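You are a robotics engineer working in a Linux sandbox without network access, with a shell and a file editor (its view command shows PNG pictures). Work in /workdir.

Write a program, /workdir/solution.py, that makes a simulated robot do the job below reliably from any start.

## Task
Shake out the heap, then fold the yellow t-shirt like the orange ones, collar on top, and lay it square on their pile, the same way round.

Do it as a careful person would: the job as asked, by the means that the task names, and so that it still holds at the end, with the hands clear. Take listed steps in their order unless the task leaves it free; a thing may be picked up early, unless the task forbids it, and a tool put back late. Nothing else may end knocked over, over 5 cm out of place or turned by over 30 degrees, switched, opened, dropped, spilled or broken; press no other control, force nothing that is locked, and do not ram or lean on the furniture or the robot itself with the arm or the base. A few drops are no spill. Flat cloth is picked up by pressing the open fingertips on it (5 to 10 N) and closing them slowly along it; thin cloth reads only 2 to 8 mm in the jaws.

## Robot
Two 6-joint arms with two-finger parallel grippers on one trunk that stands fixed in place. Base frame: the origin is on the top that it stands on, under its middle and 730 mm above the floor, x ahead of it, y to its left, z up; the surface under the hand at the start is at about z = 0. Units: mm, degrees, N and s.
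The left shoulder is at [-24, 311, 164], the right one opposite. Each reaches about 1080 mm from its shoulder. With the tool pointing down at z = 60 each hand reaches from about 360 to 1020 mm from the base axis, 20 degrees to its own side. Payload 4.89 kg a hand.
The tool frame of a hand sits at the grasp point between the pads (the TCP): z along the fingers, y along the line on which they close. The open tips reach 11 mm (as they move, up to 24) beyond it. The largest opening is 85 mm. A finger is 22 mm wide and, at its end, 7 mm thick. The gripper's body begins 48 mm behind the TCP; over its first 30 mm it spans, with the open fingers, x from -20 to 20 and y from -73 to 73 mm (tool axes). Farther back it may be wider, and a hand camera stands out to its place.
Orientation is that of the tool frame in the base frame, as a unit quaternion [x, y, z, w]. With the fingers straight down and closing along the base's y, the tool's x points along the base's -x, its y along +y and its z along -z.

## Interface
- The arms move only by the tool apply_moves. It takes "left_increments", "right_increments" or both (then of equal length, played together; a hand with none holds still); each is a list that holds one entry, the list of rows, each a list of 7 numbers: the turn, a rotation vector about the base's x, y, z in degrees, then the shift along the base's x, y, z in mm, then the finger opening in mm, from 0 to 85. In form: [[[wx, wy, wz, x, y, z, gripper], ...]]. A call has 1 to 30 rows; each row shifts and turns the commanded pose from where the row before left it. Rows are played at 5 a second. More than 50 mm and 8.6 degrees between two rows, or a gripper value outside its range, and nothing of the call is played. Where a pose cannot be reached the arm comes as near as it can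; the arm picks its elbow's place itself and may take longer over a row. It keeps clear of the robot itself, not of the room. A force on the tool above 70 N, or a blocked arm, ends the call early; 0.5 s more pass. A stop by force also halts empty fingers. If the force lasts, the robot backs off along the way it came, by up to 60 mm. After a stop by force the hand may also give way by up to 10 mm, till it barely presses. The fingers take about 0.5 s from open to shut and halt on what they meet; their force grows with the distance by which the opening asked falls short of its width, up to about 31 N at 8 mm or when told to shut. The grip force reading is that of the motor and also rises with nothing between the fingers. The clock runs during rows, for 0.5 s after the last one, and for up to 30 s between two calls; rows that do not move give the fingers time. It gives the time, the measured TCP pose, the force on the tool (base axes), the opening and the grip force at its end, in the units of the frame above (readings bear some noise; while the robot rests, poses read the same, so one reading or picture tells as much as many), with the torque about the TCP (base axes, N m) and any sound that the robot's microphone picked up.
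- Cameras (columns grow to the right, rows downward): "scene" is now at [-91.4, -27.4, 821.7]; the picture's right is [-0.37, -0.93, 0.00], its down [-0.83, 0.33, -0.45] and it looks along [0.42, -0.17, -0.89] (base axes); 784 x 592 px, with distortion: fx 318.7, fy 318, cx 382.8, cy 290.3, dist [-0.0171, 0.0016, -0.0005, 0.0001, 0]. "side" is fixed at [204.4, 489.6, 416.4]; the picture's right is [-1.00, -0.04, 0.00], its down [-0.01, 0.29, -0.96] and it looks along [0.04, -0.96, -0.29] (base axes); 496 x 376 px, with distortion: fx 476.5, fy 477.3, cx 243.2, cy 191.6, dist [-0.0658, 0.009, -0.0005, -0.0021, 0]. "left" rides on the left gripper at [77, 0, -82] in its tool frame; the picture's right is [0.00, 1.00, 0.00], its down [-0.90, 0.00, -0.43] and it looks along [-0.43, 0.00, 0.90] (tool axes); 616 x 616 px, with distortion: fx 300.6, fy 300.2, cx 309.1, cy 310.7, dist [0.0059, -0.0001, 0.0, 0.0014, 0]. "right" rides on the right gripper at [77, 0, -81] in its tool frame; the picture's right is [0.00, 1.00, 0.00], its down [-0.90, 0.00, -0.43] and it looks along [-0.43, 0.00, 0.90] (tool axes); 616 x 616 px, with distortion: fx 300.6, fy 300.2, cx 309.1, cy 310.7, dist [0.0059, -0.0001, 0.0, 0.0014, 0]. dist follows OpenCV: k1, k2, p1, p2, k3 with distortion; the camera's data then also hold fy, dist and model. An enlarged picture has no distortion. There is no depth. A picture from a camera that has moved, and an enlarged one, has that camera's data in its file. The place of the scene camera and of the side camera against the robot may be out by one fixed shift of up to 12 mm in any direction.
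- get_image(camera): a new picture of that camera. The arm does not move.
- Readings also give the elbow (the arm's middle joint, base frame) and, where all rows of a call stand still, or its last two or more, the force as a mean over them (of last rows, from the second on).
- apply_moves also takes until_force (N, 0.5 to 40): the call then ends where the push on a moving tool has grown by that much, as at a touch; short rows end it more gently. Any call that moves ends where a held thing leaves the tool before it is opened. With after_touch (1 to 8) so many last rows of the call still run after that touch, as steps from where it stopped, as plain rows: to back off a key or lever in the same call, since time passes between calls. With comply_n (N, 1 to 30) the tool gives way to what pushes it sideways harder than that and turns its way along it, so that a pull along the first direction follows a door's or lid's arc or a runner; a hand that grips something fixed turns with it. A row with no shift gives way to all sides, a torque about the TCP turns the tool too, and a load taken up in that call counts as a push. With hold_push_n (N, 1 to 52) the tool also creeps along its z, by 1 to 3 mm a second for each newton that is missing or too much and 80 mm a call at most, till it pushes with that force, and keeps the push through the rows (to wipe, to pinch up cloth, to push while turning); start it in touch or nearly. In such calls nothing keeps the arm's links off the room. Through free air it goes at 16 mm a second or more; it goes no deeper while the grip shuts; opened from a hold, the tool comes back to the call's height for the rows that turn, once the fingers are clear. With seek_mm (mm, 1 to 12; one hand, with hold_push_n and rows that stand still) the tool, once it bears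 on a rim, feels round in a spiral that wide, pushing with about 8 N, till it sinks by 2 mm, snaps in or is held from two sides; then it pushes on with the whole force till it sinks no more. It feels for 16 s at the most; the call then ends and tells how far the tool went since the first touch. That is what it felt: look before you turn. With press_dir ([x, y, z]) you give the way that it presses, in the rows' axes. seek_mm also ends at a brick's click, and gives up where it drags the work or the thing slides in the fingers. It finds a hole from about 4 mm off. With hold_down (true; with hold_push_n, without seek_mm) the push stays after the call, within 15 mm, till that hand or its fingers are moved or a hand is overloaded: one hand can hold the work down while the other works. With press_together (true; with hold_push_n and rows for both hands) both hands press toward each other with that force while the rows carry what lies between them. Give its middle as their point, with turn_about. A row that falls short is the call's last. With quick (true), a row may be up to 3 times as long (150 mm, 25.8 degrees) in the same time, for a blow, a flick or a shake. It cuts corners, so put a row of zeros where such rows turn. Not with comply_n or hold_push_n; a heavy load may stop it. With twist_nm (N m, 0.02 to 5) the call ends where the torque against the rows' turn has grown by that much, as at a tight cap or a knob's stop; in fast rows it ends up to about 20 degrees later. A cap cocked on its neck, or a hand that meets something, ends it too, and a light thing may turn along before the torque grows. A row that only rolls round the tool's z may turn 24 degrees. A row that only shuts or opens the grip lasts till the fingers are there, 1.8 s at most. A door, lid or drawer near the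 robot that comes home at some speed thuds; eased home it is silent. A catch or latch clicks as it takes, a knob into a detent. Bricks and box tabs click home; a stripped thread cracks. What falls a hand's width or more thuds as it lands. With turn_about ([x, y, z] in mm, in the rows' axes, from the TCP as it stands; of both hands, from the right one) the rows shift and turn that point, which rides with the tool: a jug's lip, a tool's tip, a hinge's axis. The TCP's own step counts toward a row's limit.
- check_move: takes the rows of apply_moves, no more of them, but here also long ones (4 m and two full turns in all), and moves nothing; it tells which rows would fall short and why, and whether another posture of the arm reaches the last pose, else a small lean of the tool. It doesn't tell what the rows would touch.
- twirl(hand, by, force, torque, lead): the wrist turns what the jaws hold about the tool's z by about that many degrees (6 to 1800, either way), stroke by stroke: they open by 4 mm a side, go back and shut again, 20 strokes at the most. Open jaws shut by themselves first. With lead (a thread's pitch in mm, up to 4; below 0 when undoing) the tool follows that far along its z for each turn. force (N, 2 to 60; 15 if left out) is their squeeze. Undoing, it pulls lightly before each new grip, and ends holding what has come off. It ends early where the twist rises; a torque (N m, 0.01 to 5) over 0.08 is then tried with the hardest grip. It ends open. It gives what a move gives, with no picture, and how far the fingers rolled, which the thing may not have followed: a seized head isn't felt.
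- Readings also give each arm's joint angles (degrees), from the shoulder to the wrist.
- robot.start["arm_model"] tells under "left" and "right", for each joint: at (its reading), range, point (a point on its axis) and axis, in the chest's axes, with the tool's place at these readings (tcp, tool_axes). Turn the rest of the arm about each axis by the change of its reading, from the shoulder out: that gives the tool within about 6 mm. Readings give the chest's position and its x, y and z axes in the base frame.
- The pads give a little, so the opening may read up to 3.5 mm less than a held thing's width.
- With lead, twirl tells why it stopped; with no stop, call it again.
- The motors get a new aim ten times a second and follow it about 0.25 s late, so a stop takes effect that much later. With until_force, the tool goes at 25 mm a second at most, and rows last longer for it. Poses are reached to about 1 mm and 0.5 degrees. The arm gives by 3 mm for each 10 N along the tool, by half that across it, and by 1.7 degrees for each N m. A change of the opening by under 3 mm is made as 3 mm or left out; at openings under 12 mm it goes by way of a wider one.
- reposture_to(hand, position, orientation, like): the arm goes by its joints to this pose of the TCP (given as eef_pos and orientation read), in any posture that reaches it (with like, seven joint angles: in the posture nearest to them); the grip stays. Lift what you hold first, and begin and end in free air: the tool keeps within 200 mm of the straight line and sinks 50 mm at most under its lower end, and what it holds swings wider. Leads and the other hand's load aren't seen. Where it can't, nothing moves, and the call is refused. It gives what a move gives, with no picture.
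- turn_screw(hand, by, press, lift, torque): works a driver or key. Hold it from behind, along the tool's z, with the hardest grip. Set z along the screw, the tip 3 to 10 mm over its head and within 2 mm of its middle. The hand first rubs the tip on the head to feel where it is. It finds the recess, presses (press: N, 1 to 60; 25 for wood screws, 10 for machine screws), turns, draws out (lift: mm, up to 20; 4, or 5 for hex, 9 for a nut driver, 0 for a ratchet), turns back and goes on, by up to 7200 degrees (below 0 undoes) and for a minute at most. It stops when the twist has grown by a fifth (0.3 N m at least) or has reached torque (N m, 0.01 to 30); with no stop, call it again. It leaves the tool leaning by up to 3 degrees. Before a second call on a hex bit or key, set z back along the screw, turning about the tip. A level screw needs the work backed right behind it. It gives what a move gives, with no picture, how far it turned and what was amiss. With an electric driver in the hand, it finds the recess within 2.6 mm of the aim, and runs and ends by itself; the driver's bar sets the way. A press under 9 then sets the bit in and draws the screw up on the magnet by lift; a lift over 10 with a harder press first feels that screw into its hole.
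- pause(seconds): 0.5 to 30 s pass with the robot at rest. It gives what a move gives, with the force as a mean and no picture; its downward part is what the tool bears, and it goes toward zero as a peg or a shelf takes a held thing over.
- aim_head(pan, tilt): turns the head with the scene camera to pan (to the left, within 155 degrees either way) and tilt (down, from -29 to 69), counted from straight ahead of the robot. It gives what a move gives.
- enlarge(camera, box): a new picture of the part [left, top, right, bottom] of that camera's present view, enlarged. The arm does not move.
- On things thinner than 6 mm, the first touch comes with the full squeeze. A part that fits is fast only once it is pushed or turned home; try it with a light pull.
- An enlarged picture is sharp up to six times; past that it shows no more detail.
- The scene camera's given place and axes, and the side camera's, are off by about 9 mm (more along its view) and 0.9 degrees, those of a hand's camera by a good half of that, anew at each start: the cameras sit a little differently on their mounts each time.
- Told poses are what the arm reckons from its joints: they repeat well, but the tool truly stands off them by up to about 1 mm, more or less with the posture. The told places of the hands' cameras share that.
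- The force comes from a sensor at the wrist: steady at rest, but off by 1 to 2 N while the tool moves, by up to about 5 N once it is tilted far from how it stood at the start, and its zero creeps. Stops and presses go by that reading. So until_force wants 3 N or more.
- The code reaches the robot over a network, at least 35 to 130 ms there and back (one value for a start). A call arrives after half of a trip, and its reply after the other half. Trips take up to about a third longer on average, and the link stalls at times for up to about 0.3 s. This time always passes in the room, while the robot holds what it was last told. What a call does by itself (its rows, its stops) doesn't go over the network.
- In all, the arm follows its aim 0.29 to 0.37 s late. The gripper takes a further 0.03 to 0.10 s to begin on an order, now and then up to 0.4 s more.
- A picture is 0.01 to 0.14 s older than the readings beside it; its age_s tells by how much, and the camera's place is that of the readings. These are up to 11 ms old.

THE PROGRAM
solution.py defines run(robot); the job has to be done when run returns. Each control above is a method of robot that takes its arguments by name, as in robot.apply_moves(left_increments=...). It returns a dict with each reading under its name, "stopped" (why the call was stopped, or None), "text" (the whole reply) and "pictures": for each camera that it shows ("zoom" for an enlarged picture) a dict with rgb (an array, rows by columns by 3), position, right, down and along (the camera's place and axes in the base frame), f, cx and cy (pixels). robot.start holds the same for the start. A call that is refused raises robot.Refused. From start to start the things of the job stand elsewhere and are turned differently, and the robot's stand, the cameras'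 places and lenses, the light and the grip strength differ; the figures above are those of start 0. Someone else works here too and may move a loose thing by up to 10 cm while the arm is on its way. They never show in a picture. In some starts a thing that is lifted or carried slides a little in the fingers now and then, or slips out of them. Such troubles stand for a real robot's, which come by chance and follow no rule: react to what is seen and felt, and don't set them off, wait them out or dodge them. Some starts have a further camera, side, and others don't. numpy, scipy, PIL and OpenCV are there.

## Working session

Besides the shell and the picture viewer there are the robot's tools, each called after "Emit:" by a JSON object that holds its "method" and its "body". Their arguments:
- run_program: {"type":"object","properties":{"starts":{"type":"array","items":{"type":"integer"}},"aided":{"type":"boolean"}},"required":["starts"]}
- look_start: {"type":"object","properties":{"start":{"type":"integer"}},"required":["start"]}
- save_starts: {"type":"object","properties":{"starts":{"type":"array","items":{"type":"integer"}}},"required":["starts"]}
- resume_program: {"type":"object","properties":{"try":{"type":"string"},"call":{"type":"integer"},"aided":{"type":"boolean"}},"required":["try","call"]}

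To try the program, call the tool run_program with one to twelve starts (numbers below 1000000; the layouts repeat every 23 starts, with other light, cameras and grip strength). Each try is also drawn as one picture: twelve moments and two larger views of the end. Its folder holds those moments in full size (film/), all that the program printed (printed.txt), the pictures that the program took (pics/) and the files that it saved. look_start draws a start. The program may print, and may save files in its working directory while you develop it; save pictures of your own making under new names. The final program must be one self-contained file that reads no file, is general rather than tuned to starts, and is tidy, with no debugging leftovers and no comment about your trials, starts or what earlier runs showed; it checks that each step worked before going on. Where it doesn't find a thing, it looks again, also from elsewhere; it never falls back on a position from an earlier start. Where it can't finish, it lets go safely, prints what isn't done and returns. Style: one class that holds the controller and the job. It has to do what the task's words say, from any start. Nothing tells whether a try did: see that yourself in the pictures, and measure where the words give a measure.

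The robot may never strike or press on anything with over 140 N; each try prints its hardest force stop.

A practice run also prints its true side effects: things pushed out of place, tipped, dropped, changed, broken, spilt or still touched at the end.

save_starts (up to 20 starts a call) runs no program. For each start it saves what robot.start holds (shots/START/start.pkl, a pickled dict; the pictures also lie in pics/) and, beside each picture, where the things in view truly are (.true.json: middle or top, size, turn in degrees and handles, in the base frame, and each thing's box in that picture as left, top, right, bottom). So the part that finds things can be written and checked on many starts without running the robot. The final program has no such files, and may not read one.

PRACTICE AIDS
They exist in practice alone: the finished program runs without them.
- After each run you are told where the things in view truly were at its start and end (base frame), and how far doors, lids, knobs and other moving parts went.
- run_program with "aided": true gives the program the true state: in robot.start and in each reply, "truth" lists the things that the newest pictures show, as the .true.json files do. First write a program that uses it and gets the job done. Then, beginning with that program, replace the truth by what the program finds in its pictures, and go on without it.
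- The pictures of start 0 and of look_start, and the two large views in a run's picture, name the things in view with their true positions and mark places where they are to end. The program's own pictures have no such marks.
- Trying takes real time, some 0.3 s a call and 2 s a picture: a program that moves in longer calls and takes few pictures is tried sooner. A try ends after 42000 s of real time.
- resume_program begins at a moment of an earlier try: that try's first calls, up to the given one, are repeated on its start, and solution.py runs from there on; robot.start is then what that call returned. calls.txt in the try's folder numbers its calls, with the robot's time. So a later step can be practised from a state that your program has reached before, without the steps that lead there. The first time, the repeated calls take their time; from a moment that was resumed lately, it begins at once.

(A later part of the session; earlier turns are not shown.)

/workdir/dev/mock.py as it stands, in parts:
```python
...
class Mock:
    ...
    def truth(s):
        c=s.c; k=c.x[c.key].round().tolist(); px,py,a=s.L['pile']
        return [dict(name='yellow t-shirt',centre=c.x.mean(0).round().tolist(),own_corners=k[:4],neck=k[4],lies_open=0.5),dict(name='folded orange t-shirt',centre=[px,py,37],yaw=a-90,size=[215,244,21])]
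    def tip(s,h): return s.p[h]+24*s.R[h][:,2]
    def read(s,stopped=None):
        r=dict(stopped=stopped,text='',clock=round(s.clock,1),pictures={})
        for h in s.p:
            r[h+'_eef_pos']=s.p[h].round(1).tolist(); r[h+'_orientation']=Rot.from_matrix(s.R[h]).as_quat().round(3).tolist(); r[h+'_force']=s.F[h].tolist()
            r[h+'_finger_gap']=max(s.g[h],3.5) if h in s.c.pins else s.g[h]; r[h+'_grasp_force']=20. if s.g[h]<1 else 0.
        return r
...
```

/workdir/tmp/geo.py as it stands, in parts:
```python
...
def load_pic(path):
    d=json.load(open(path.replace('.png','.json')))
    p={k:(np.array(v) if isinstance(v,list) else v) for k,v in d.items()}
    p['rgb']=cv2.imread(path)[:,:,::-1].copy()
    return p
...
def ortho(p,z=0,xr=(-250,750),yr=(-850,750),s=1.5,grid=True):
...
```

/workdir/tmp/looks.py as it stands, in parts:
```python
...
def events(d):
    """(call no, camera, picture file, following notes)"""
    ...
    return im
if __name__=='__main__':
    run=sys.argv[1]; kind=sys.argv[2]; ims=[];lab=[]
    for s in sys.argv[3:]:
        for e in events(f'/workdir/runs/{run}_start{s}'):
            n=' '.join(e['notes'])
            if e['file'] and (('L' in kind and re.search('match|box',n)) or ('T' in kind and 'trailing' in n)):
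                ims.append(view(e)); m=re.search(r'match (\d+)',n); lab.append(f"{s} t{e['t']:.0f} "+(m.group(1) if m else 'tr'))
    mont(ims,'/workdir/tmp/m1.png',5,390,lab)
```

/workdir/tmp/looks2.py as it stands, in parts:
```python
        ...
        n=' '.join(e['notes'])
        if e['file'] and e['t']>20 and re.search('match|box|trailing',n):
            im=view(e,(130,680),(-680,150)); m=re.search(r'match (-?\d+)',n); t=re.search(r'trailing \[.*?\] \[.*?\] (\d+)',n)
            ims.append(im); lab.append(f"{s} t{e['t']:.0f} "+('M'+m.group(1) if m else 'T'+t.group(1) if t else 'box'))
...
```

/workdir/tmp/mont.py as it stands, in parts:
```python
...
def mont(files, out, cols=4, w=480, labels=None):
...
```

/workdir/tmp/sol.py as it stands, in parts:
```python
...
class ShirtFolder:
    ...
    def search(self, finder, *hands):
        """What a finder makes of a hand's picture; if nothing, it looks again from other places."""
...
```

```bash
cd /workdir; sed -n '/== shake_out/,$p' runs/017_start0/log.txt | grep -v truth | cut -c1-190 | head -70; echo ......; sed -n '/== shake_out/,$p' runs/010_start0/log.txt | cut -c1-190 | head -45
```

```text
== shake_out 15.8
pinch {'right': [224.0, -219.0]}
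#15 t=18.0 real=136 apply_moves [6] {}  
      right [224, -219, 5, 56, -6, -8] F [0.3, -0.7, 2.5] gap 40.3
#16 t=21.9 real=655 apply_moves [9] {'hold_push_n': 7.0}  
      right [225, -219, 6, 56, -5, -9] F [1.1, -1.6, 6.9] gap 4.0
#17 t=30.1 real=428 apply_moves [30] {}  
      left [415, -47, 401, 0, 0, 0] F [-0.1, 0.7, -0.2] gap 85.1
      right [510, -493, 50, 56, 20, -2] F [0.2, 0.9, -0.6] gap 3.6
#18 t=31.9 real=75 apply_moves [1] {}  
      left [415, -47, 401, 0, 0, 0] F [-0.1, 0.6, -0.2] gap 85.1
      right [510, -528, 30, 56, 19, -7] F [-0.2, 1.1, -1.1] gap 3.6
#19 t=None real=4 get_image [] {'camera': 'left'}  
trailing [530.0, -92.0] [0.09, 1.0] 436.19
#20 t=33.9 real=61 apply_moves [6] {}  
      left [316, 382, 429, 0, 0, 0] F [-0.2, 0.7, -0.2] gap 85.1
      right [501, -524, 140, 56, 20, -9] F [0.0, 0.4, -1.7] gap 34.0
pinch {'right': [528.0, -110.0]}
#21 t=36.1 real=27 apply_moves [7] {}  
      right [529, -111, 3, 85, 0, 0] F [-0.2, -0.4, 0.0] gap 39.9
#22 t=44.0 real=306 apply_moves [9] {'hold_push_n': 7.0}  
      right [530, -110, 2, 85, 0, 0] F [-2.0, -0.2, 7.1] gap 4.3
#23 t=51.5 real=435 apply_moves [30] {}  
      left [415, -48, 400, 0, 0, 0] F [-0.5, 1.2, -0.1] gap 85.1
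      right [509, -528, 30, 85, 20, -7] F [0.0, 1.0, -1.2] gap 4.3
#24 t=None real=8 get_image [] {'camera': 'left'}  
trailing [414.0, -110.0] [-0.99, 0.16] 428.99
#25 t=53.7 real=113 apply_moves [6] {}  
      left [317, 382, 431, 0, 0, 0] F [0.2, 0.4, -0.6] gap 85.1
      right [501, -525, 141, 85, 20, -9] F [0.2, 0.1, -1.2] gap 34.3
pinch {'right': [432.0, -113.0]}
#26 t=56.1 real=27 apply_moves [8] {}  
      right [432, -113, 2, -9, 0, 0] F [0.2, -0.2, 0.3] gap 40.3
#27 t=63.9 real=329 apply_moves [9] {'hold_push_n': 7.0}  
      right [433, -113, 2, -9, 0, 0] F [-0.1, 0.9, 6.8] gap 4.3
#28 t=71.1 real=230 apply_moves [30] {}  
      left [415, -47, 400, 0, 0, 0] F [-0.9, 1.8, -0.2] gap 85.1
      right [510, -529, 29, -9, 20, -7] F [0.0, 1.1, -1.2] gap 4.0
#29 t=None real=5 get_image [] {'camera': 'left'}  
trailing [378.0, -58.0] [-0.71, 0.71] 489.09
pinch {'left': [391.0, -71.0]}
#30 t=72.9 real=67 apply_moves [5] {}  
      left [391, -71, 2, -45, 0, 0] F [-0.8, 0.8, 0.0] gap 40.3
#31 t=81.1 real=322 apply_moves [9] {'hold_push_n': 7.0}  
      left [391, -72, 0, -45, 0, 0] F [-1.3, 1.4, 5.5] gap 3.6
== lay_out 81.1
#32 t=82.8 real=58 apply_moves [5] {}  
      left [396, -8, 389, -59, 0, 0] F [-1.0, 0.2, -0.7] gap 4.0
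      right [396, -465, 390, -24, 10, -10] F [0.3, 0.0, -0.9] gap 4.0
#33 t=86.5 real=110 apply_moves [20] {'until_force': 3.5} STOP stopped in row 16 (right hand): the force on the tool changed by as much as was asked; the commanded pose now lies on the row's
      left [396, 39, 389, -60, 0, 0] F [-0.6, -1.8, -0.5] gap 4.0
      right [396, -513, 390, -23, 10, -10] F [0.0, 2.8, -0.8] gap 4.3
span 540.31
#34 t=91.4 real=179 apply_moves [20] {}  
      left [574, 33, 21, -60, 7, 0] F [-0.6, -1.3, 0.1] gap 4.0
      right [575, -507, 20, -24, 7, -20] F [0.2, 1.2, -0.1] gap 4.3
#35 t=94.2 real=59 apply_moves [8] {}  
      left [276, 84, 430, 0, 0, 0] F [-0.4, 0.9, -0.5] gap 85.1
      right [396, -248, 450, 0, 1, 0] F [0.2, -0.3, -0.7] gap 85.1
#36 t=None real=2 get_image [] {'camera': 'right'}  
match 583 [748.0, -87.0] -136.2
side 1 [574.0, 6.0] [359.0, -323.0] False 0.96
hold (False, -1) False
pinch {'left': [574.0, 6.0], 'right': [359.0, -323.0]}
#37 t=96.3 real=18 apply_moves [6] {}  
      left [575, 5, 6, 27, 9, 4] F [-1.5, 0.4, 5.6] gap 40.3
      right [359, -323, 2, 44, 0, 0] F [0.4, 0.0, 0.3] gap 40.3
#38 t=104.5 real=298 apply_moves [9] {'hold_push_n': 7.0}  
      left [576, 5, 6, 26, 9, 4] F [-0.5, -1.4, 6.2] gap 1.3
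      right [361, -323, 2, 44, 0, 0] F [-8.6, 1.6, 34.4] gap 4.0
......
== shake_out 2.4
pinch {'right': [334.0, -177.0]}
#5 t=4.9 real=55 apply_moves [7] {}  right joints allow a turn about the tool's z of: [80.0, -260.0]
      right [334, -178, 7, -69, 0, 0] F [-1.2, -1.6, 14.4] gap 41.6
#6 t=8.4 real=424 apply_moves [9] {'hold_push_n': 7.0}  right joints allow a turn about the tool's z of: [80.0, -260.0]
      right [334, -178, 9, -70, 0, 0] F [-1.4, -0.3, 7.1] gap 4.0
#7 t=15.4 real=431 apply_moves [29] {}  left joints allow a turn about the tool's z of: [210.0, -130.0] | right joints allow a turn about the tool's z of: [130.0, -210.0]
      left [416, -48, 400, 0, 0, 0] F [-0.3, 0.7, -0.1] gap 85.1
      right [511, -527, 30, -69, 20, -8] F [-0.2, 0.8, -0.6] gap 4.0
#8 t=None real=6 get_image [] {'camera': 'left'}  
trailing [498.0, -220.0] [0.58, 0.81] 307.14
#9 t=17.9 real=103 apply_moves [8] {}  left joints allow a turn about the tool's z of: [150.0, -190.0] | right joints allow a turn about the tool's z of: [130.0, -210.0]
      left [316, 382, 430, 0, 0, 0] F [-0.1, 0.4, 0.1] gap 85.1
      right [502, -524, 140, -70, 20, -10] F [0.0, 0.2, -1.0] gap 34.0
pinch {'right': [487.0, -235.0]}
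#10 t=20.7 real=33 apply_moves [10] {}  right joints allow a turn about the tool's z of: [220.0, -120.0]
      right [488, -234, 3, 55, 0, 0] F [-0.3, -1.3, 3.1] gap 39.9
#11 t=28.9 real=378 apply_moves [9] {'hold_push_n': 7.0}  right joints allow a turn about the tool's z of: [220.0, -120.0]
      right [488, -234, 4, 55, 0, 0] F [-0.6, 0.4, 7.2] gap 7.6
#12 t=35.9 real=341 apply_moves [29] {}  left joints allow a turn about the tool's z of: [210.0, -130.0] | right joints allow a turn about the tool's z of: [260.0, -80.0]
      left [416, -47, 400, 0, 0, 0] F [0.0, 1.6, -0.3] gap 85.1
      right [510, -528, 30, 55, 20, -8] F [-0.1, 0.8, -0.6] gap 4.3
#13 t=None real=7 get_image [] {'camera': 'left'}  
trailing [438.0, -122.0] [-0.65, 0.76] 412.35
#14 t=38.4 real=120 apply_moves [8] {}  left joints allow a turn about the tool's z of: [150.0, -190.0] | right joints allow a turn about the tool's z of: [260.0, -90.0]
      left [316, 382, 430, 0, 0, 0] F [-0.8, 0.5, -0.1] gap 85.1
      right [502, -525, 140, 54, 20, -10] F [0.3, 0.5, -1.3] gap 34.3
pinch {'right': [450.0, -136.0]}
#15 t=40.9 real=28 apply_moves [9] {}  right joints allow a turn about the tool's z of: [100.0, -240.0]
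      right [449, -136, 2, -50, 0, 0] F [-0.3, 0.3, 0.5] gap 40.3
#16 t=44.5 real=167 apply_moves [9] {'hold_push_n': 7.0}  right joints allow a turn about the tool's z of: [100.0, -240.0]
      right [451, -136, 2, -50, 0, 0] F [-1.6, -1.4, 8.1] gap 3.6
#17 t=51.7 real=441 apply_moves [30] {}  left joints allow a turn about the tool's z of: [210.0, -130.0] | right joints allow a turn about the tool's z of: [150.0, -190.0]
      left [416, -47, 400, 0, 0, 0] F [-0.4, 0.9, 0.0] gap 85.1
      right [510, -528, 30, -50, 20, -7] F [0.0, 0.8, -0.9] gap 3.6
#18 t=None real=6 get_image [] {'camera': 'left'}  
trailing [454.0, -42.0] [-0.18, 0.98] 489.1
pinch {'left': [457.0, -60.0]}
#19 t=53.7 real=76 apply_moves [6] {}  left joints allow a turn about the tool's z of: [130.0, -210.0]
      left [457, -60, 2, -80, 0, 0] F [0.4, 0.6, 0.8] gap 40.3
#20 t=59.9 real=280 apply_moves [9] {'hold_push_n': 7.0}  left joints allow a turn about the tool's z of: [130.0, -210.0]
      left [458, -61, 2, -80, 0, 0] F [-1.6, 1.8, 7.4] gap 3.6
== lay_out 59.9
#21 t=61.6 real=87 apply_moves [5] {}  left joints allow a turn about the tool's z of: [120.0, -220.0] | right joints allow a turn about the tool's z of: [140.0, -200.0]
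      left [396, -9, 390, -86, 0, 0] F [-0.4, 0.7, -0.4] gap 3.6
```

```bash
cd /workdir/tmp; cat > looks3.py <<'E'
from looks import *
import json
def truth(e):
    for x in e['notes']:
        if x.strip().startswith('truth'):
            for t in json.loads(x.strip()[6:]):
                if 'yellow' in t['name']: return t
def vt(e,xr=(130,680),yr=(-680,150)):
    im=ortho(load_pic(e['file']),4,xr,yr,1.3,False); P=lambda p:(int((yr[1]-p[1])/1.3),int((xr[1]-p[0])/1.3))
    for x in e['notes']:
        if x.startswith('pinch'):
            for h,p in eval(x[6:]).items(): cv2.circle(im,P(p),9,(0,0,255) if h=='right' else (255,0,0),2)
    t=truth(e)
    if t:
        for k,p in zip('HHSSN',t['own_corners']+[t['neck']]): cv2.putText(im,k,(P(p)[0]-8,P(p)[1]+8),0,0.8,(255,255,255) if k=='H' else (255,0,255) if k=='S' else (0,255,0),2)
    return im
if __name__=='__main__':
    run=sys.argv[1]; cols=int(sys.argv[2]); ims=[];lab=[]
    for s in sys.argv[3:]:
        for e in events(f'/workdir/runs/{run}_start{s}'):
            n=' '.join(e['notes'])
            if e['file'] and e['t']>20 and re.search('match|box|trailing',n):
                m=re.search(r'match (-?\d+)',n); t=re.search(r'trailing \[.*?\] \[.*?\] (\d+)',n)
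                ims.append(vt(e)); lab.append(f"{s} t{e['t']:.0f} "+('M'+m.group(1) if m else 'T'+t.group(1) if t else 'box'))
    mont(ims,'/workdir/tmp/m1.png',cols,1960//cols,lab)
E
python3 looks3.py 017 6 0 2 5 9
```

```text
(no output)
```

View /workdir/tmp/m1.png

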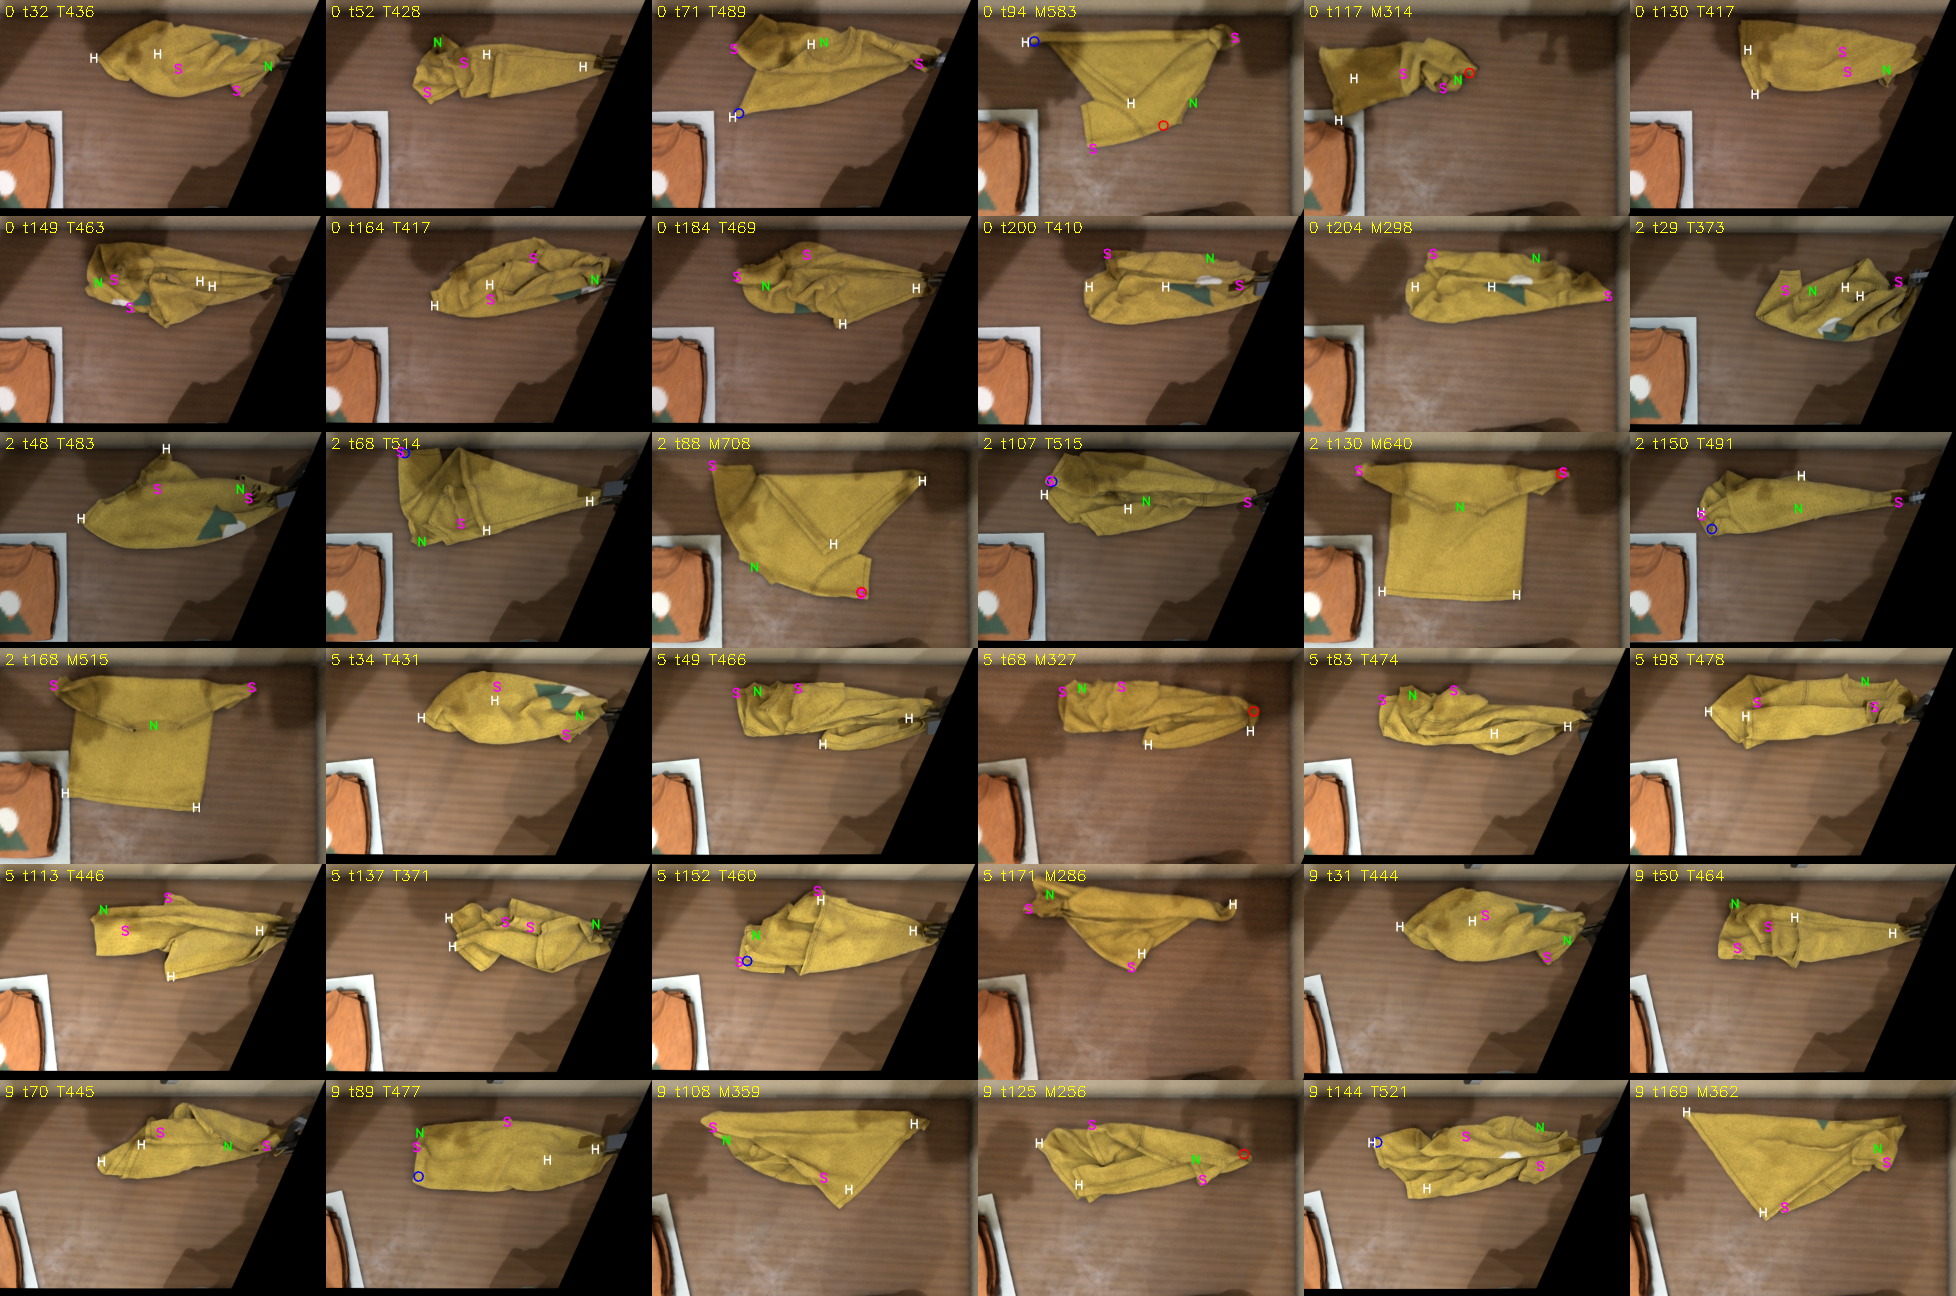

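```bash
cd /workdir/tmp; python3 looks3.py 017 6 20 17 13 1 4
```

```text
(no output)
```

View /workdir/tmp/m1.png

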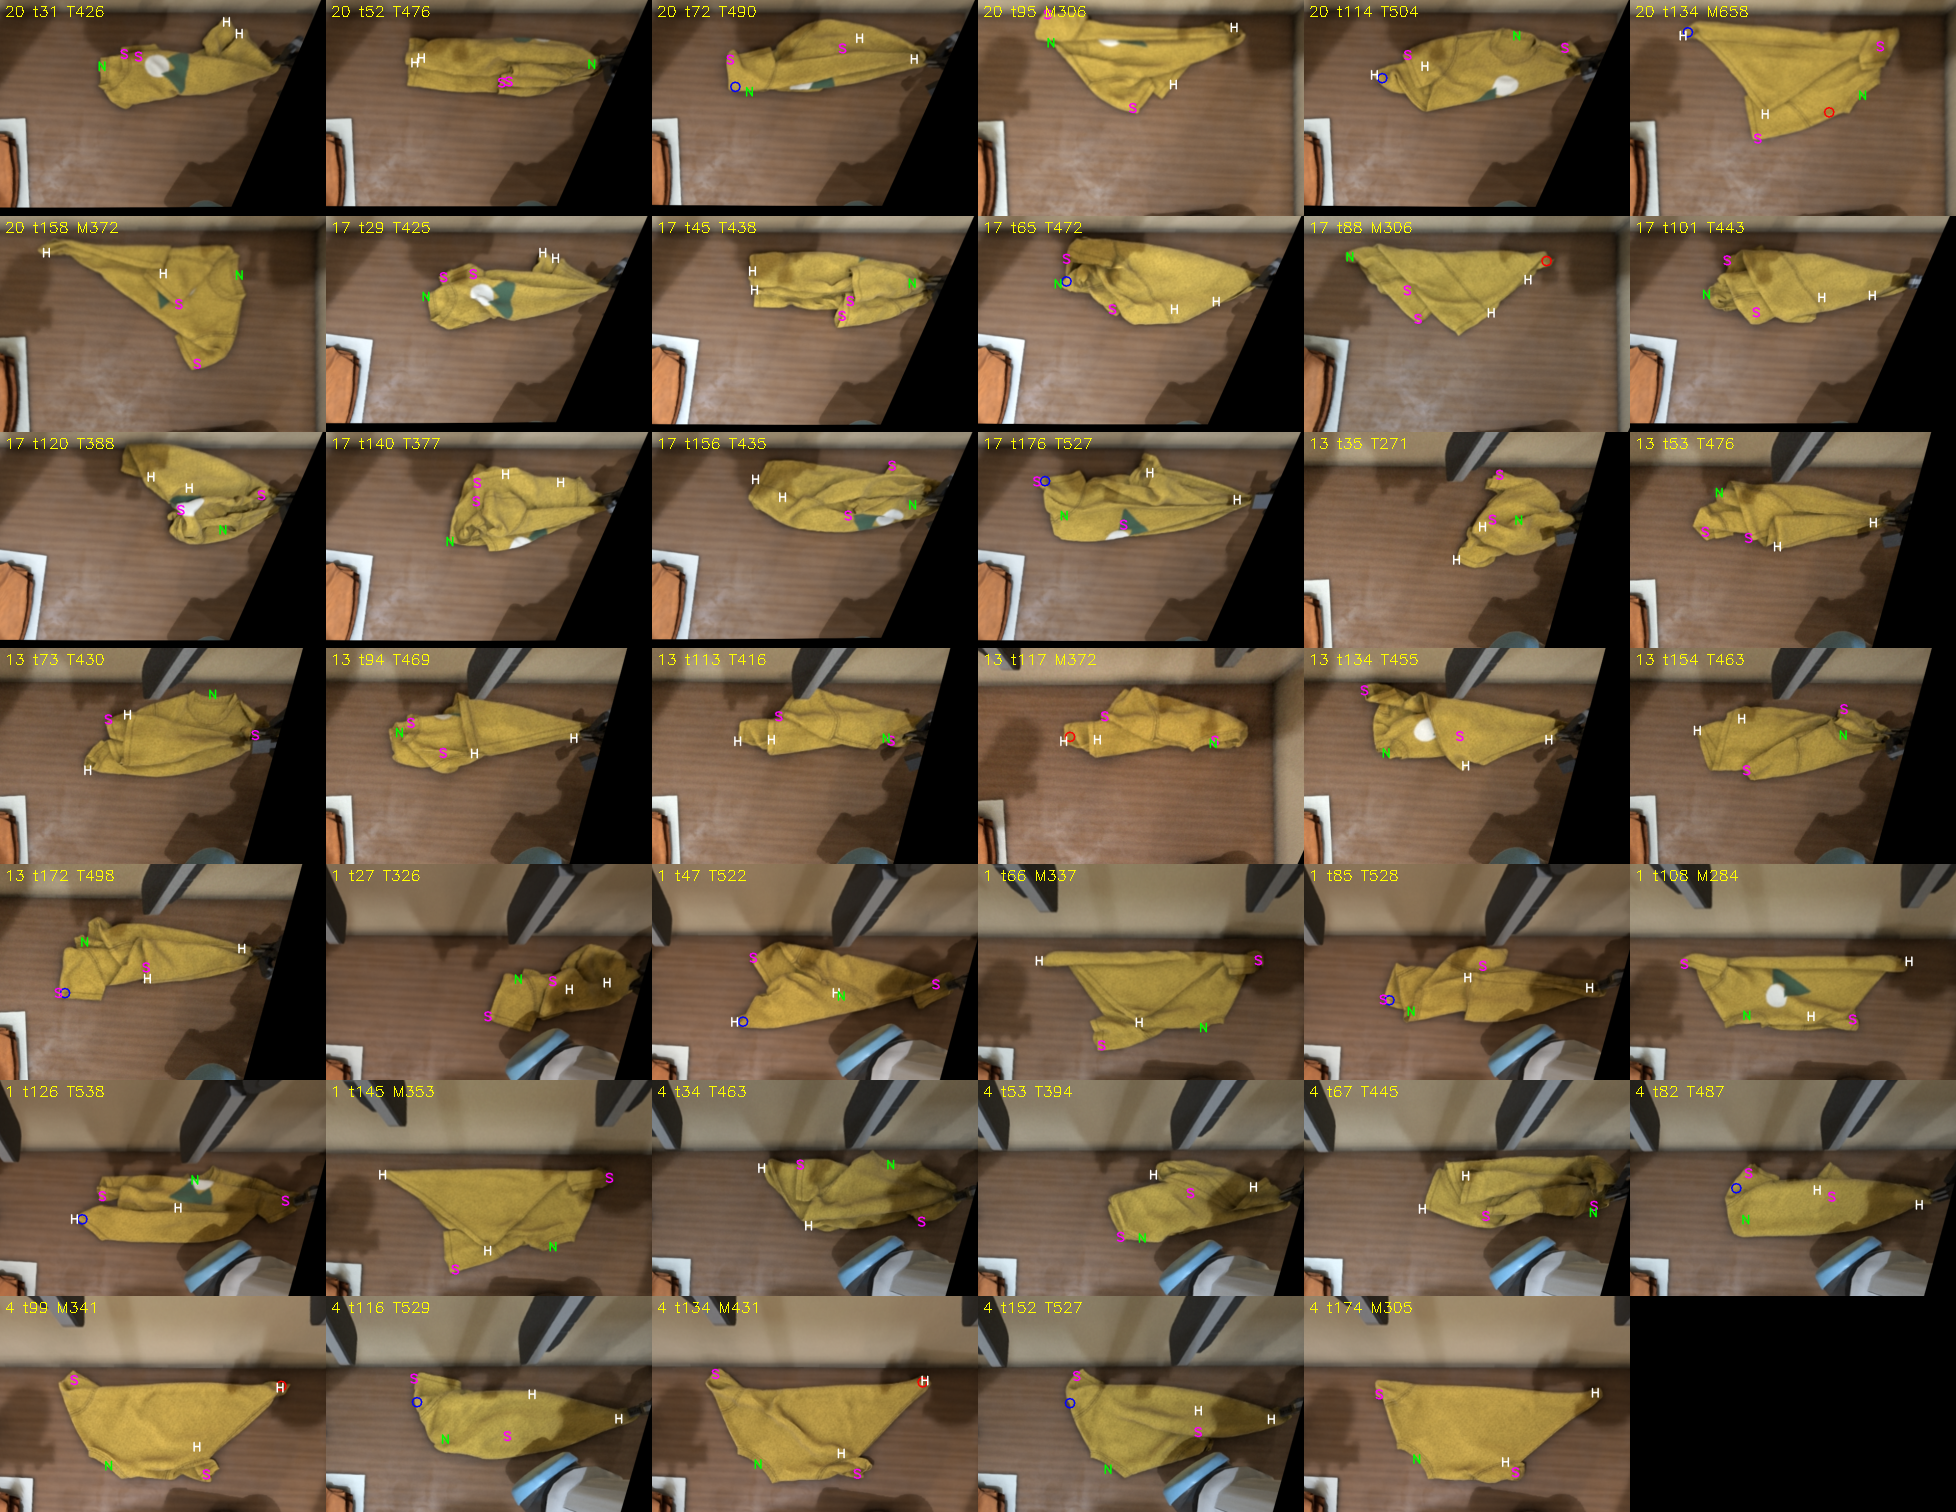

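```bash
cd /workdir; python3 - <<'E'
import re,glob,numpy as np
for run in ('010','017'):
  rows=[]
  for d in sorted(glob.glob(f'runs/{run}_start*')):
    L=open(d+'/log.txt').read().split('\n'); calls=[]
    for i,l in enumerate(L):
        m=re.match(r'#(\d+) t=([\d.]+) real=(\d+) apply_moves \[(\d+)\] (\{.*?\})',l)
        if m:
            st={}
            for x in L[i+1:i+3]:
                k=re.match(r'\s+(left|right) (\[.*?\]) F (\[.*?\]) gap ([\d.]+)',x)
                if k: st[k.group(1)]=(eval(k.group(2)),eval(k.group(3)),float(k.group(4)))
            calls.append((float(m.group(2)),int(m.group(3)),'hold_push' in m.group(5),st))
    out=[]
    for a,b in zip(calls,calls[1:]):
        if b[2]: out.append(f"{b[0]-a[0]:.1f}("+'/'.join(f"{a[3][h][1][2] if h in a[3] else 0:.0f}>{v[1][2]:.0f},g{v[2]:.1f}" for h,v in b[3].items())+')')
    print(run,d.split('start')[1],' '.join(out))
E
grep -n "hold_push" -A3 runs/017_start0/calls.txt | head -20 | cut -c1-600
```

```text
010 0 3.5(14>7,g4.0) 8.2(3>7,g7.6) 3.6(0>8,g3.6) 6.2(1>7,g3.6) 3.9(0>7,g2.6/0>23,g3.6) 8.1(0>7,g7.3/-0>3,g3.6) 7.9(1>6,g4.0/0>9,g6.9)
010 10 2.8(4>7,g3.5) 3.5(3>7,g4.1) 2.9(2>6,g3.5) 12.7(-0>7,g7.3) 3.5(1>8,g3.5) 2.7(1>7,g3.5) 4.5(0>6,g3.5/4>11,g3.5) 8.0(0>7,g4.1/2>9,g6.5) 8.1(-0>8,g8.1/2>6,g5.7)
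010 13 3.2(3>7,g2.8) 3.5(-0>7,g3.7) 2.7(0>5,g3.7) 7.7(0>8,g3.7) 2.8(1>8,g2.8/-0>6,g3.7) 3.7(0>7,g3.7/0>3,g3.2) 8.1(0>7,g8.7/0>2,g3.7)
010 14 3.1(0>6,g4.0) 2.9(3>7,g2.2) 3.9(0>8,g3.2) 3.5(0>8,g3.2/-2>8,g2.5) 4.0(1>7,g3.6/-1>1,g2.9) 7.7(10>6,g3.6/0>7,g2.5) 12.5(1>7,g4.0/1>7,g5.0)
010 17 8.2(2>7,g7.0) 8.8(1>6,g6.4) 8.4(2>7,g8.3) 3.2(1>8,g3.8) 3.2(1>7,g3.5) 8.3(1>8,g7.0/0>6,g3.5) 5.2(-0>8,g3.5/1>6,g3.5) 3.8(2>8,g3.2/1>7,g3.8)
010 19 7.5(3>6,g6.7) 2.9(0>6,g2.3) 4.5(0>8,g3.1) 3.1(0>25,g2.7) 7.9(1>7,g3.1) 7.9(1>8,g3.1/-0>7,g6.3)
010 2 2.9(3>7,g3.5) 2.7(1>7,g3.3) 3.6(0>7,g2.4) 3.7(0>8,g3.3) 3.6(1>7,g3.3/-0>7,g3.3) 2.9(0>7,g3.3/0>6,g3.5) 7.9(0>8,g2.9/2>6,g8.4)
010 20 3.1(3>7,g6.7) 3.7(2>8,g4.8) 3.3(1>9,g2.9) 3.6(1>9,g2.9) 3.5(-0>8,g2.6) 2.9(0>8,g3.2/0>5,g3.2) 8.1(1>7,g3.2/1>6,g6.1) 7.9(1>7,g2.6/1>7,g7.0)
010 3 7.7(3>7,g8.7) 7.5(2>6,g7.2) 2.9(0>8,g2.4) 2.8(0>8,g3.3) 3.4(1>7,g2.7/1>8,g3.6) 7.9(1>8,g6.3) 3.4(0>8,g2.7) 3.3(1>7,g3.3/1>8,g3.3)
010 5 7.8(4>8,g4.8) 3.8(0>8,g3.6) 8.3(1>8,g6.5) 3.0(-0>9,g3.6) 9.0(1>6,g4.8/-0>9,g4.8) 7.8(0>7,g2.0/-0>8,g3.2) 3.8(2>7,g3.2/0>4,g4.1) 8.2(0>6,g4.8/-0>1,g6.0)
010 6 4.3(2>9,g3.1) 7.7(2>7,g4.3) 3.4(0>7,g3.5) 3.4(0>7,g3.5) 9.5(1>7,g2.7/0>3,g3.9) 8.1(0>7,g2.7/0>7,g3.9) 4.8(1>6,g3.1/-0>2,g3.1)
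010 9 3.3(1>9,g2.3) 3.5(0>7,g3.9) 7.7(3>7,g6.8) 3.8(0>6,g3.6) 7.9(1>7,g5.7/1>7,g3.1) 4.0(2>7,g2.9) 7.9(1>8,g5.7) 3.9(0>6,g3.1/2>9,g3.1) 3.8(0>8,g3.6/1>7,g2.1)
017 0 3.9(2>7,g4.0) 7.9(0>7,g4.3) 7.8(0>7,g4.3) 8.2(0>6,g3.6) 8.2(6>6,g1.3/0>34,g4.0) 3.3(0>8,g4.3) 7.6(1>8,g3.6) 3.7(1>8,g3.6) 7.5(0>7,g4.3) 3.5(1>7,g5.0)
017 1 2.8(19>10,g7.2) 8.2(1>6,g3.5) 3.9(0>6,g4.9) 8.1(2>6,g3.5) 7.9(1>5,g3.5) 7.9(2>5,g3.5) 3.6(0>6,g4.1)
017 11 7.4(1>7,g3.1) 3.3(5>8,g5.5) 7.9(1>6,g3.9) 8.0(0>7,g3.5) 17.6(1>9,g3.1) 7.6(-0>8,g3.5) 2.8(1>8,g2.7) 8.1(1>7,g3.5/0>6,g3.1) 11.3(2>8,g3.1/1>4,g3.1) 8.7(1>10,g7.4/0>8,g6.6)
017 13 7.5(13>8,g6.0) 7.5(-0>7,g3.9) 8.1(1>6,g6.0) 8.1(2>8,g5.3) 7.7(-0>7,g6.4) 7.6(0>8,g3.9) 8.0(1>7,g4.4) 7.5(-0>9,g3.7) 8.1(0>8,g4.4)
017 17 3.8(3>6,g3.5) 4.4(3>8,g3.8) 8.0(3>7,g3.8) 7.9(3>7,g6.1) 3.5(2>6,g3.5) 7.7(4>7,g6.7) 8.4(4>8,g3.2) 4.0(1>6,g3.5) 8.2(3>6,g2.9) 4.0(1>8,g3.5)
017 18 3.3(2>7,g3.6) 7.6(3>8,g3.6) 7.7(1>8,g3.6) 3.5(1>9,g4.1) 2.9(0>7,g3.2) 8.1(0>6,g4.1) 4.0(1>8,g2.4/1>8,g3.6) 8.1(0>8,g3.2/1>25,g3.6) 10.4(0>9,g7.1/-1>10,g6.8)
017 2 3.6(2>8,g8.4) 7.5(1>6,g5.3) 8.2(1>7,g3.3) 3.7(-0>8,g3.5) 7.5(1>7,g4.4) 8.2(2>7,g4.8) 7.5(0>7,g4.0) 3.9(1>6,g3.5)
017 20 7.5(2>6,g3.8) 7.7(3>7,g3.5) 7.7(0>7,g3.2) 7.5(3>7,g7.0) 8.3(10>7,g3.8) 3.9(0>6,g4.5) 8.8(3>8,g2.9/0>6,g4.5)
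017 4 8.2(12>7,g2.9) 8.0(2>6,g2.4) 2.8(3>7,g6.5) 3.6(2>5,g2.4) 3.3(0>7,g3.6) 7.7(2>8,g3.1) 4.0(1>6,g3.6) 8.1(2>6,g3.6) 7.5(1>7,g4.0)
017 5 7.0(4>6,g2.7) 3.6(1>8,g3.6) 9.4(2>7,g8.8) 3.9(2>7,g4.4) 3.5(1>5,g4.1) 2.9(1>7,g4.1) 12.6(0>7,g3.6) 3.4(-0>7,g3.6) 3.7(0>7,g4.1)
017 6 8.1(2>7,g3.9) 8.0(1>7,g3.9) 3.3(1>7,g5.1) 8.0(-0>7,g3.9) 8.1(-0>7,g4.3) 8.0(1>7,g3.9) 8.1(1>7,g1.6/-0>6,g4.7) 8.0(0>7,g4.7/0>4,g3.5) 9.7(0>9,g6.6/-0>4,g6.2)
017 9 7.5(3>6,g3.6) 8.1(1>8,g3.9) 8.1(3>7,g6.0) 8.1(2>8,g4.4) 3.9(3>7,g4.7) 3.3(7>7,g1.6) 9.7(0>6,g3.9) 8.4(0>7,g3.9)
```

```bash
cd /workdir; sed -n '/    def pinch(self/,/def holds/p' dev/ctl_014.py; for d in runs/01[1-4]_start*; do echo $d; grep -A6 "^pinch" $d/log.txt | cut -c1-160 | head -14; done; ls runs | head -40 | tr '\n' ' '; cat dev/e1.py | head -60
```

```text
    def pinch(self, grasps, height=0.0, opening=OPENING, clearance=110.0, wait=4, push=7.0):
        """Press the open fingertips on the cloth at each hand's place and shut them slowly along it."""
        self.approach(grasps, height, opening, clearance)
        closing = np.linspace(opening, 12, round(opening / 8))[1:]
        rows = np.zeros((wait + len(closing) + 2, 7))
        rows[:, 6] = np.concatenate([np.full(wait, opening), closing, [0, 0]])
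        rows[wait:, 3] = 0.6 * (-1) ** np.arange(len(closing) + 2)    # rows that move do not wait for the fingers
        if self.split:
            self.play({h: rows[:-2] for h in grasps}, hold_push_n=push)
            self.play({h: rows[-2:] for h in grasps})
        else:
            self.play({h: rows[:-1] for h in grasps}, hold_push_n=push)
        self.check_hold(*grasps)

    def holds(self, hand):
runs/011_start20
pinch {'left': [496.0, -215.0], 'right': [390.0, -219.0]}
#4 t=125.2 real=23 apply_moves [11] {}  left joints allow a turn about the tool's z of: [40.0, -310.0] | right joints allow a turn about the tool's z of: [160.0
      left [497, -216, 7, -178, -10, 0] F [-0.1, 0.0, 0.7] gap 40.0
      right [390, -218, 7, 2, 10, 0] F [-0.5, -0.4, 0.8] gap 39.7
#5 t=133.7 real=218 apply_moves [10] {'hold_push_n': 7.0}  left joints allow a turn about the tool's z of: [40.0, -310.0] | right joints allow a turn about the 
      left [497, -215, 6, -178, -10, -1] F [1.4, 0.2, 6.2] gap 8.0
      right [392, -219, 6, 2, 10, 1] F [-0.3, -1.7, 6.6] gap 6.7
runs/012_start10
pinch {'left': [392.0, -252.0], 'right': [491.0, -256.0]}
#4 t=149.2 real=12 apply_moves [7] {}  left joints allow a turn about the tool's z of: [230.0, -120.0] | right joints allow a turn about the tool's z of: [170.0
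      left [392, -252, 9, -2, 20, 0] F [0.3, -0.4, 0.0] gap 40.5
      right [490, -256, 8, -2, -10, 0] F [-1.5, 0.2, 0.1] gap 40.5
#5 t=157.2 real=204 apply_moves [10] {'hold_push_n': 7.0}  left joints allow a turn about the tool's z of: [230.0, -120.0] | right joints allow a turn about the
      left [395, -252, 7, -2, 20, 0] F [0.6, -0.4, 7.9] gap 7.6
      right [491, -256, 6, -2, -10, 0] F [-1.4, 1.4, 5.9] gap 4.1
runs/013_start10
pinch {'left': [391.0, -247.0], 'right': [491.0, -250.0]}
#4 t=150.0 real=13 apply_moves [11] {}  left joints allow a turn about the tool's z of: [230.0, -110.0] | right joints allow a turn about the tool's z of: [330.
      left [391, -247, 9, -1, 20, 0] F [0.0, -0.4, -0.4] gap 40.0
      right [491, -250, 7, 163, -10, 3] F [-0.6, 0.1, 0.9] gap 40.0
#5 t=153.3 real=68 apply_moves [9] {'hold_push_n': 7.0}  left joints allow a turn about the tool's z of: [230.0, -110.0] | right joints allow a turn about the t
      left [394, -248, 7, -1, 20, -1] F [0.5, -1.5, 7.5] gap 11.9
      right [492, -250, 6, 163, -9, 3] F [-0.5, -1.1, 7.9] gap 11.6
runs/014_start10
pinch {'left': [387.0, -247.0], 'right': [495.0, -250.0]}
#4 t=150.0 real=16 apply_moves [11] {}  left joints allow a turn about the tool's z of: [230.0, -110.0] | right joints allow a turn about the tool's z of: [330.
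      left [387, -247, 9, -1, 20, 0] F [0.4, -0.6, -0.5] gap 60.5
      right [495, -250, 7, 163, -9, 3] F [-1.0, 0.2, 1.2] gap 60.5
#5 t=154.5 real=106 apply_moves [12] {'hold_push_n': 9.0}  left joints allow a turn about the tool's z of: [230.0, -110.0] | right joints allow a turn about the
      left [391, -248, 7, -1, 20, -1] F [0.5, -1.1, 9.4] gap 11.9
      right [496, -249, 6, 162, -9, 3] F [-1.3, 0.3, 8.8] gap 11.9
002_start1 004_start0 005_start0 005_start10 005_start12 005_start14 005_start15 005_start2 005_start3 005_start5 005_start6 005_start7 005_start8 005_start9 006_start0 006_start10 006_start12 006_start13 006_start2 006_start22 006_start3 006_start5 006_start6 006_start7 006_start8 006_start9 007_start0 008_start0 008_start12 008_start13 008_start19 008_start2 008_start22 008_start3 008_start5 008_start6 008_start7 008_start8 008_start9 009_start0 def run(robot):
    s=R(robot)
    print(robot.start.get('truth'))
    r=s.call('aim_head',pan=0,tilt=60); print(r['text'])
    r=s.path([{'left':([330,130,200],down(0)),'right':([283,-137,230],down(0))}]); print(r['text'])
    s.pic('left'); s.pic('scene')
    s.path([{'left':([400,330,330],down(0))}])
    s.path([{'right':([283,-137,70],None)}])
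    s.pic('right')
    s.path([{'right':(None,None,0),'n':4}])
    s.path([{'right':([380,-150,650],None)}])
    s.pic('scene'); s.pic('side'); s.truth()
    r=s.call('pause',seconds=1); print(r['text'])
    s.pic('scene'); s.truth()
```

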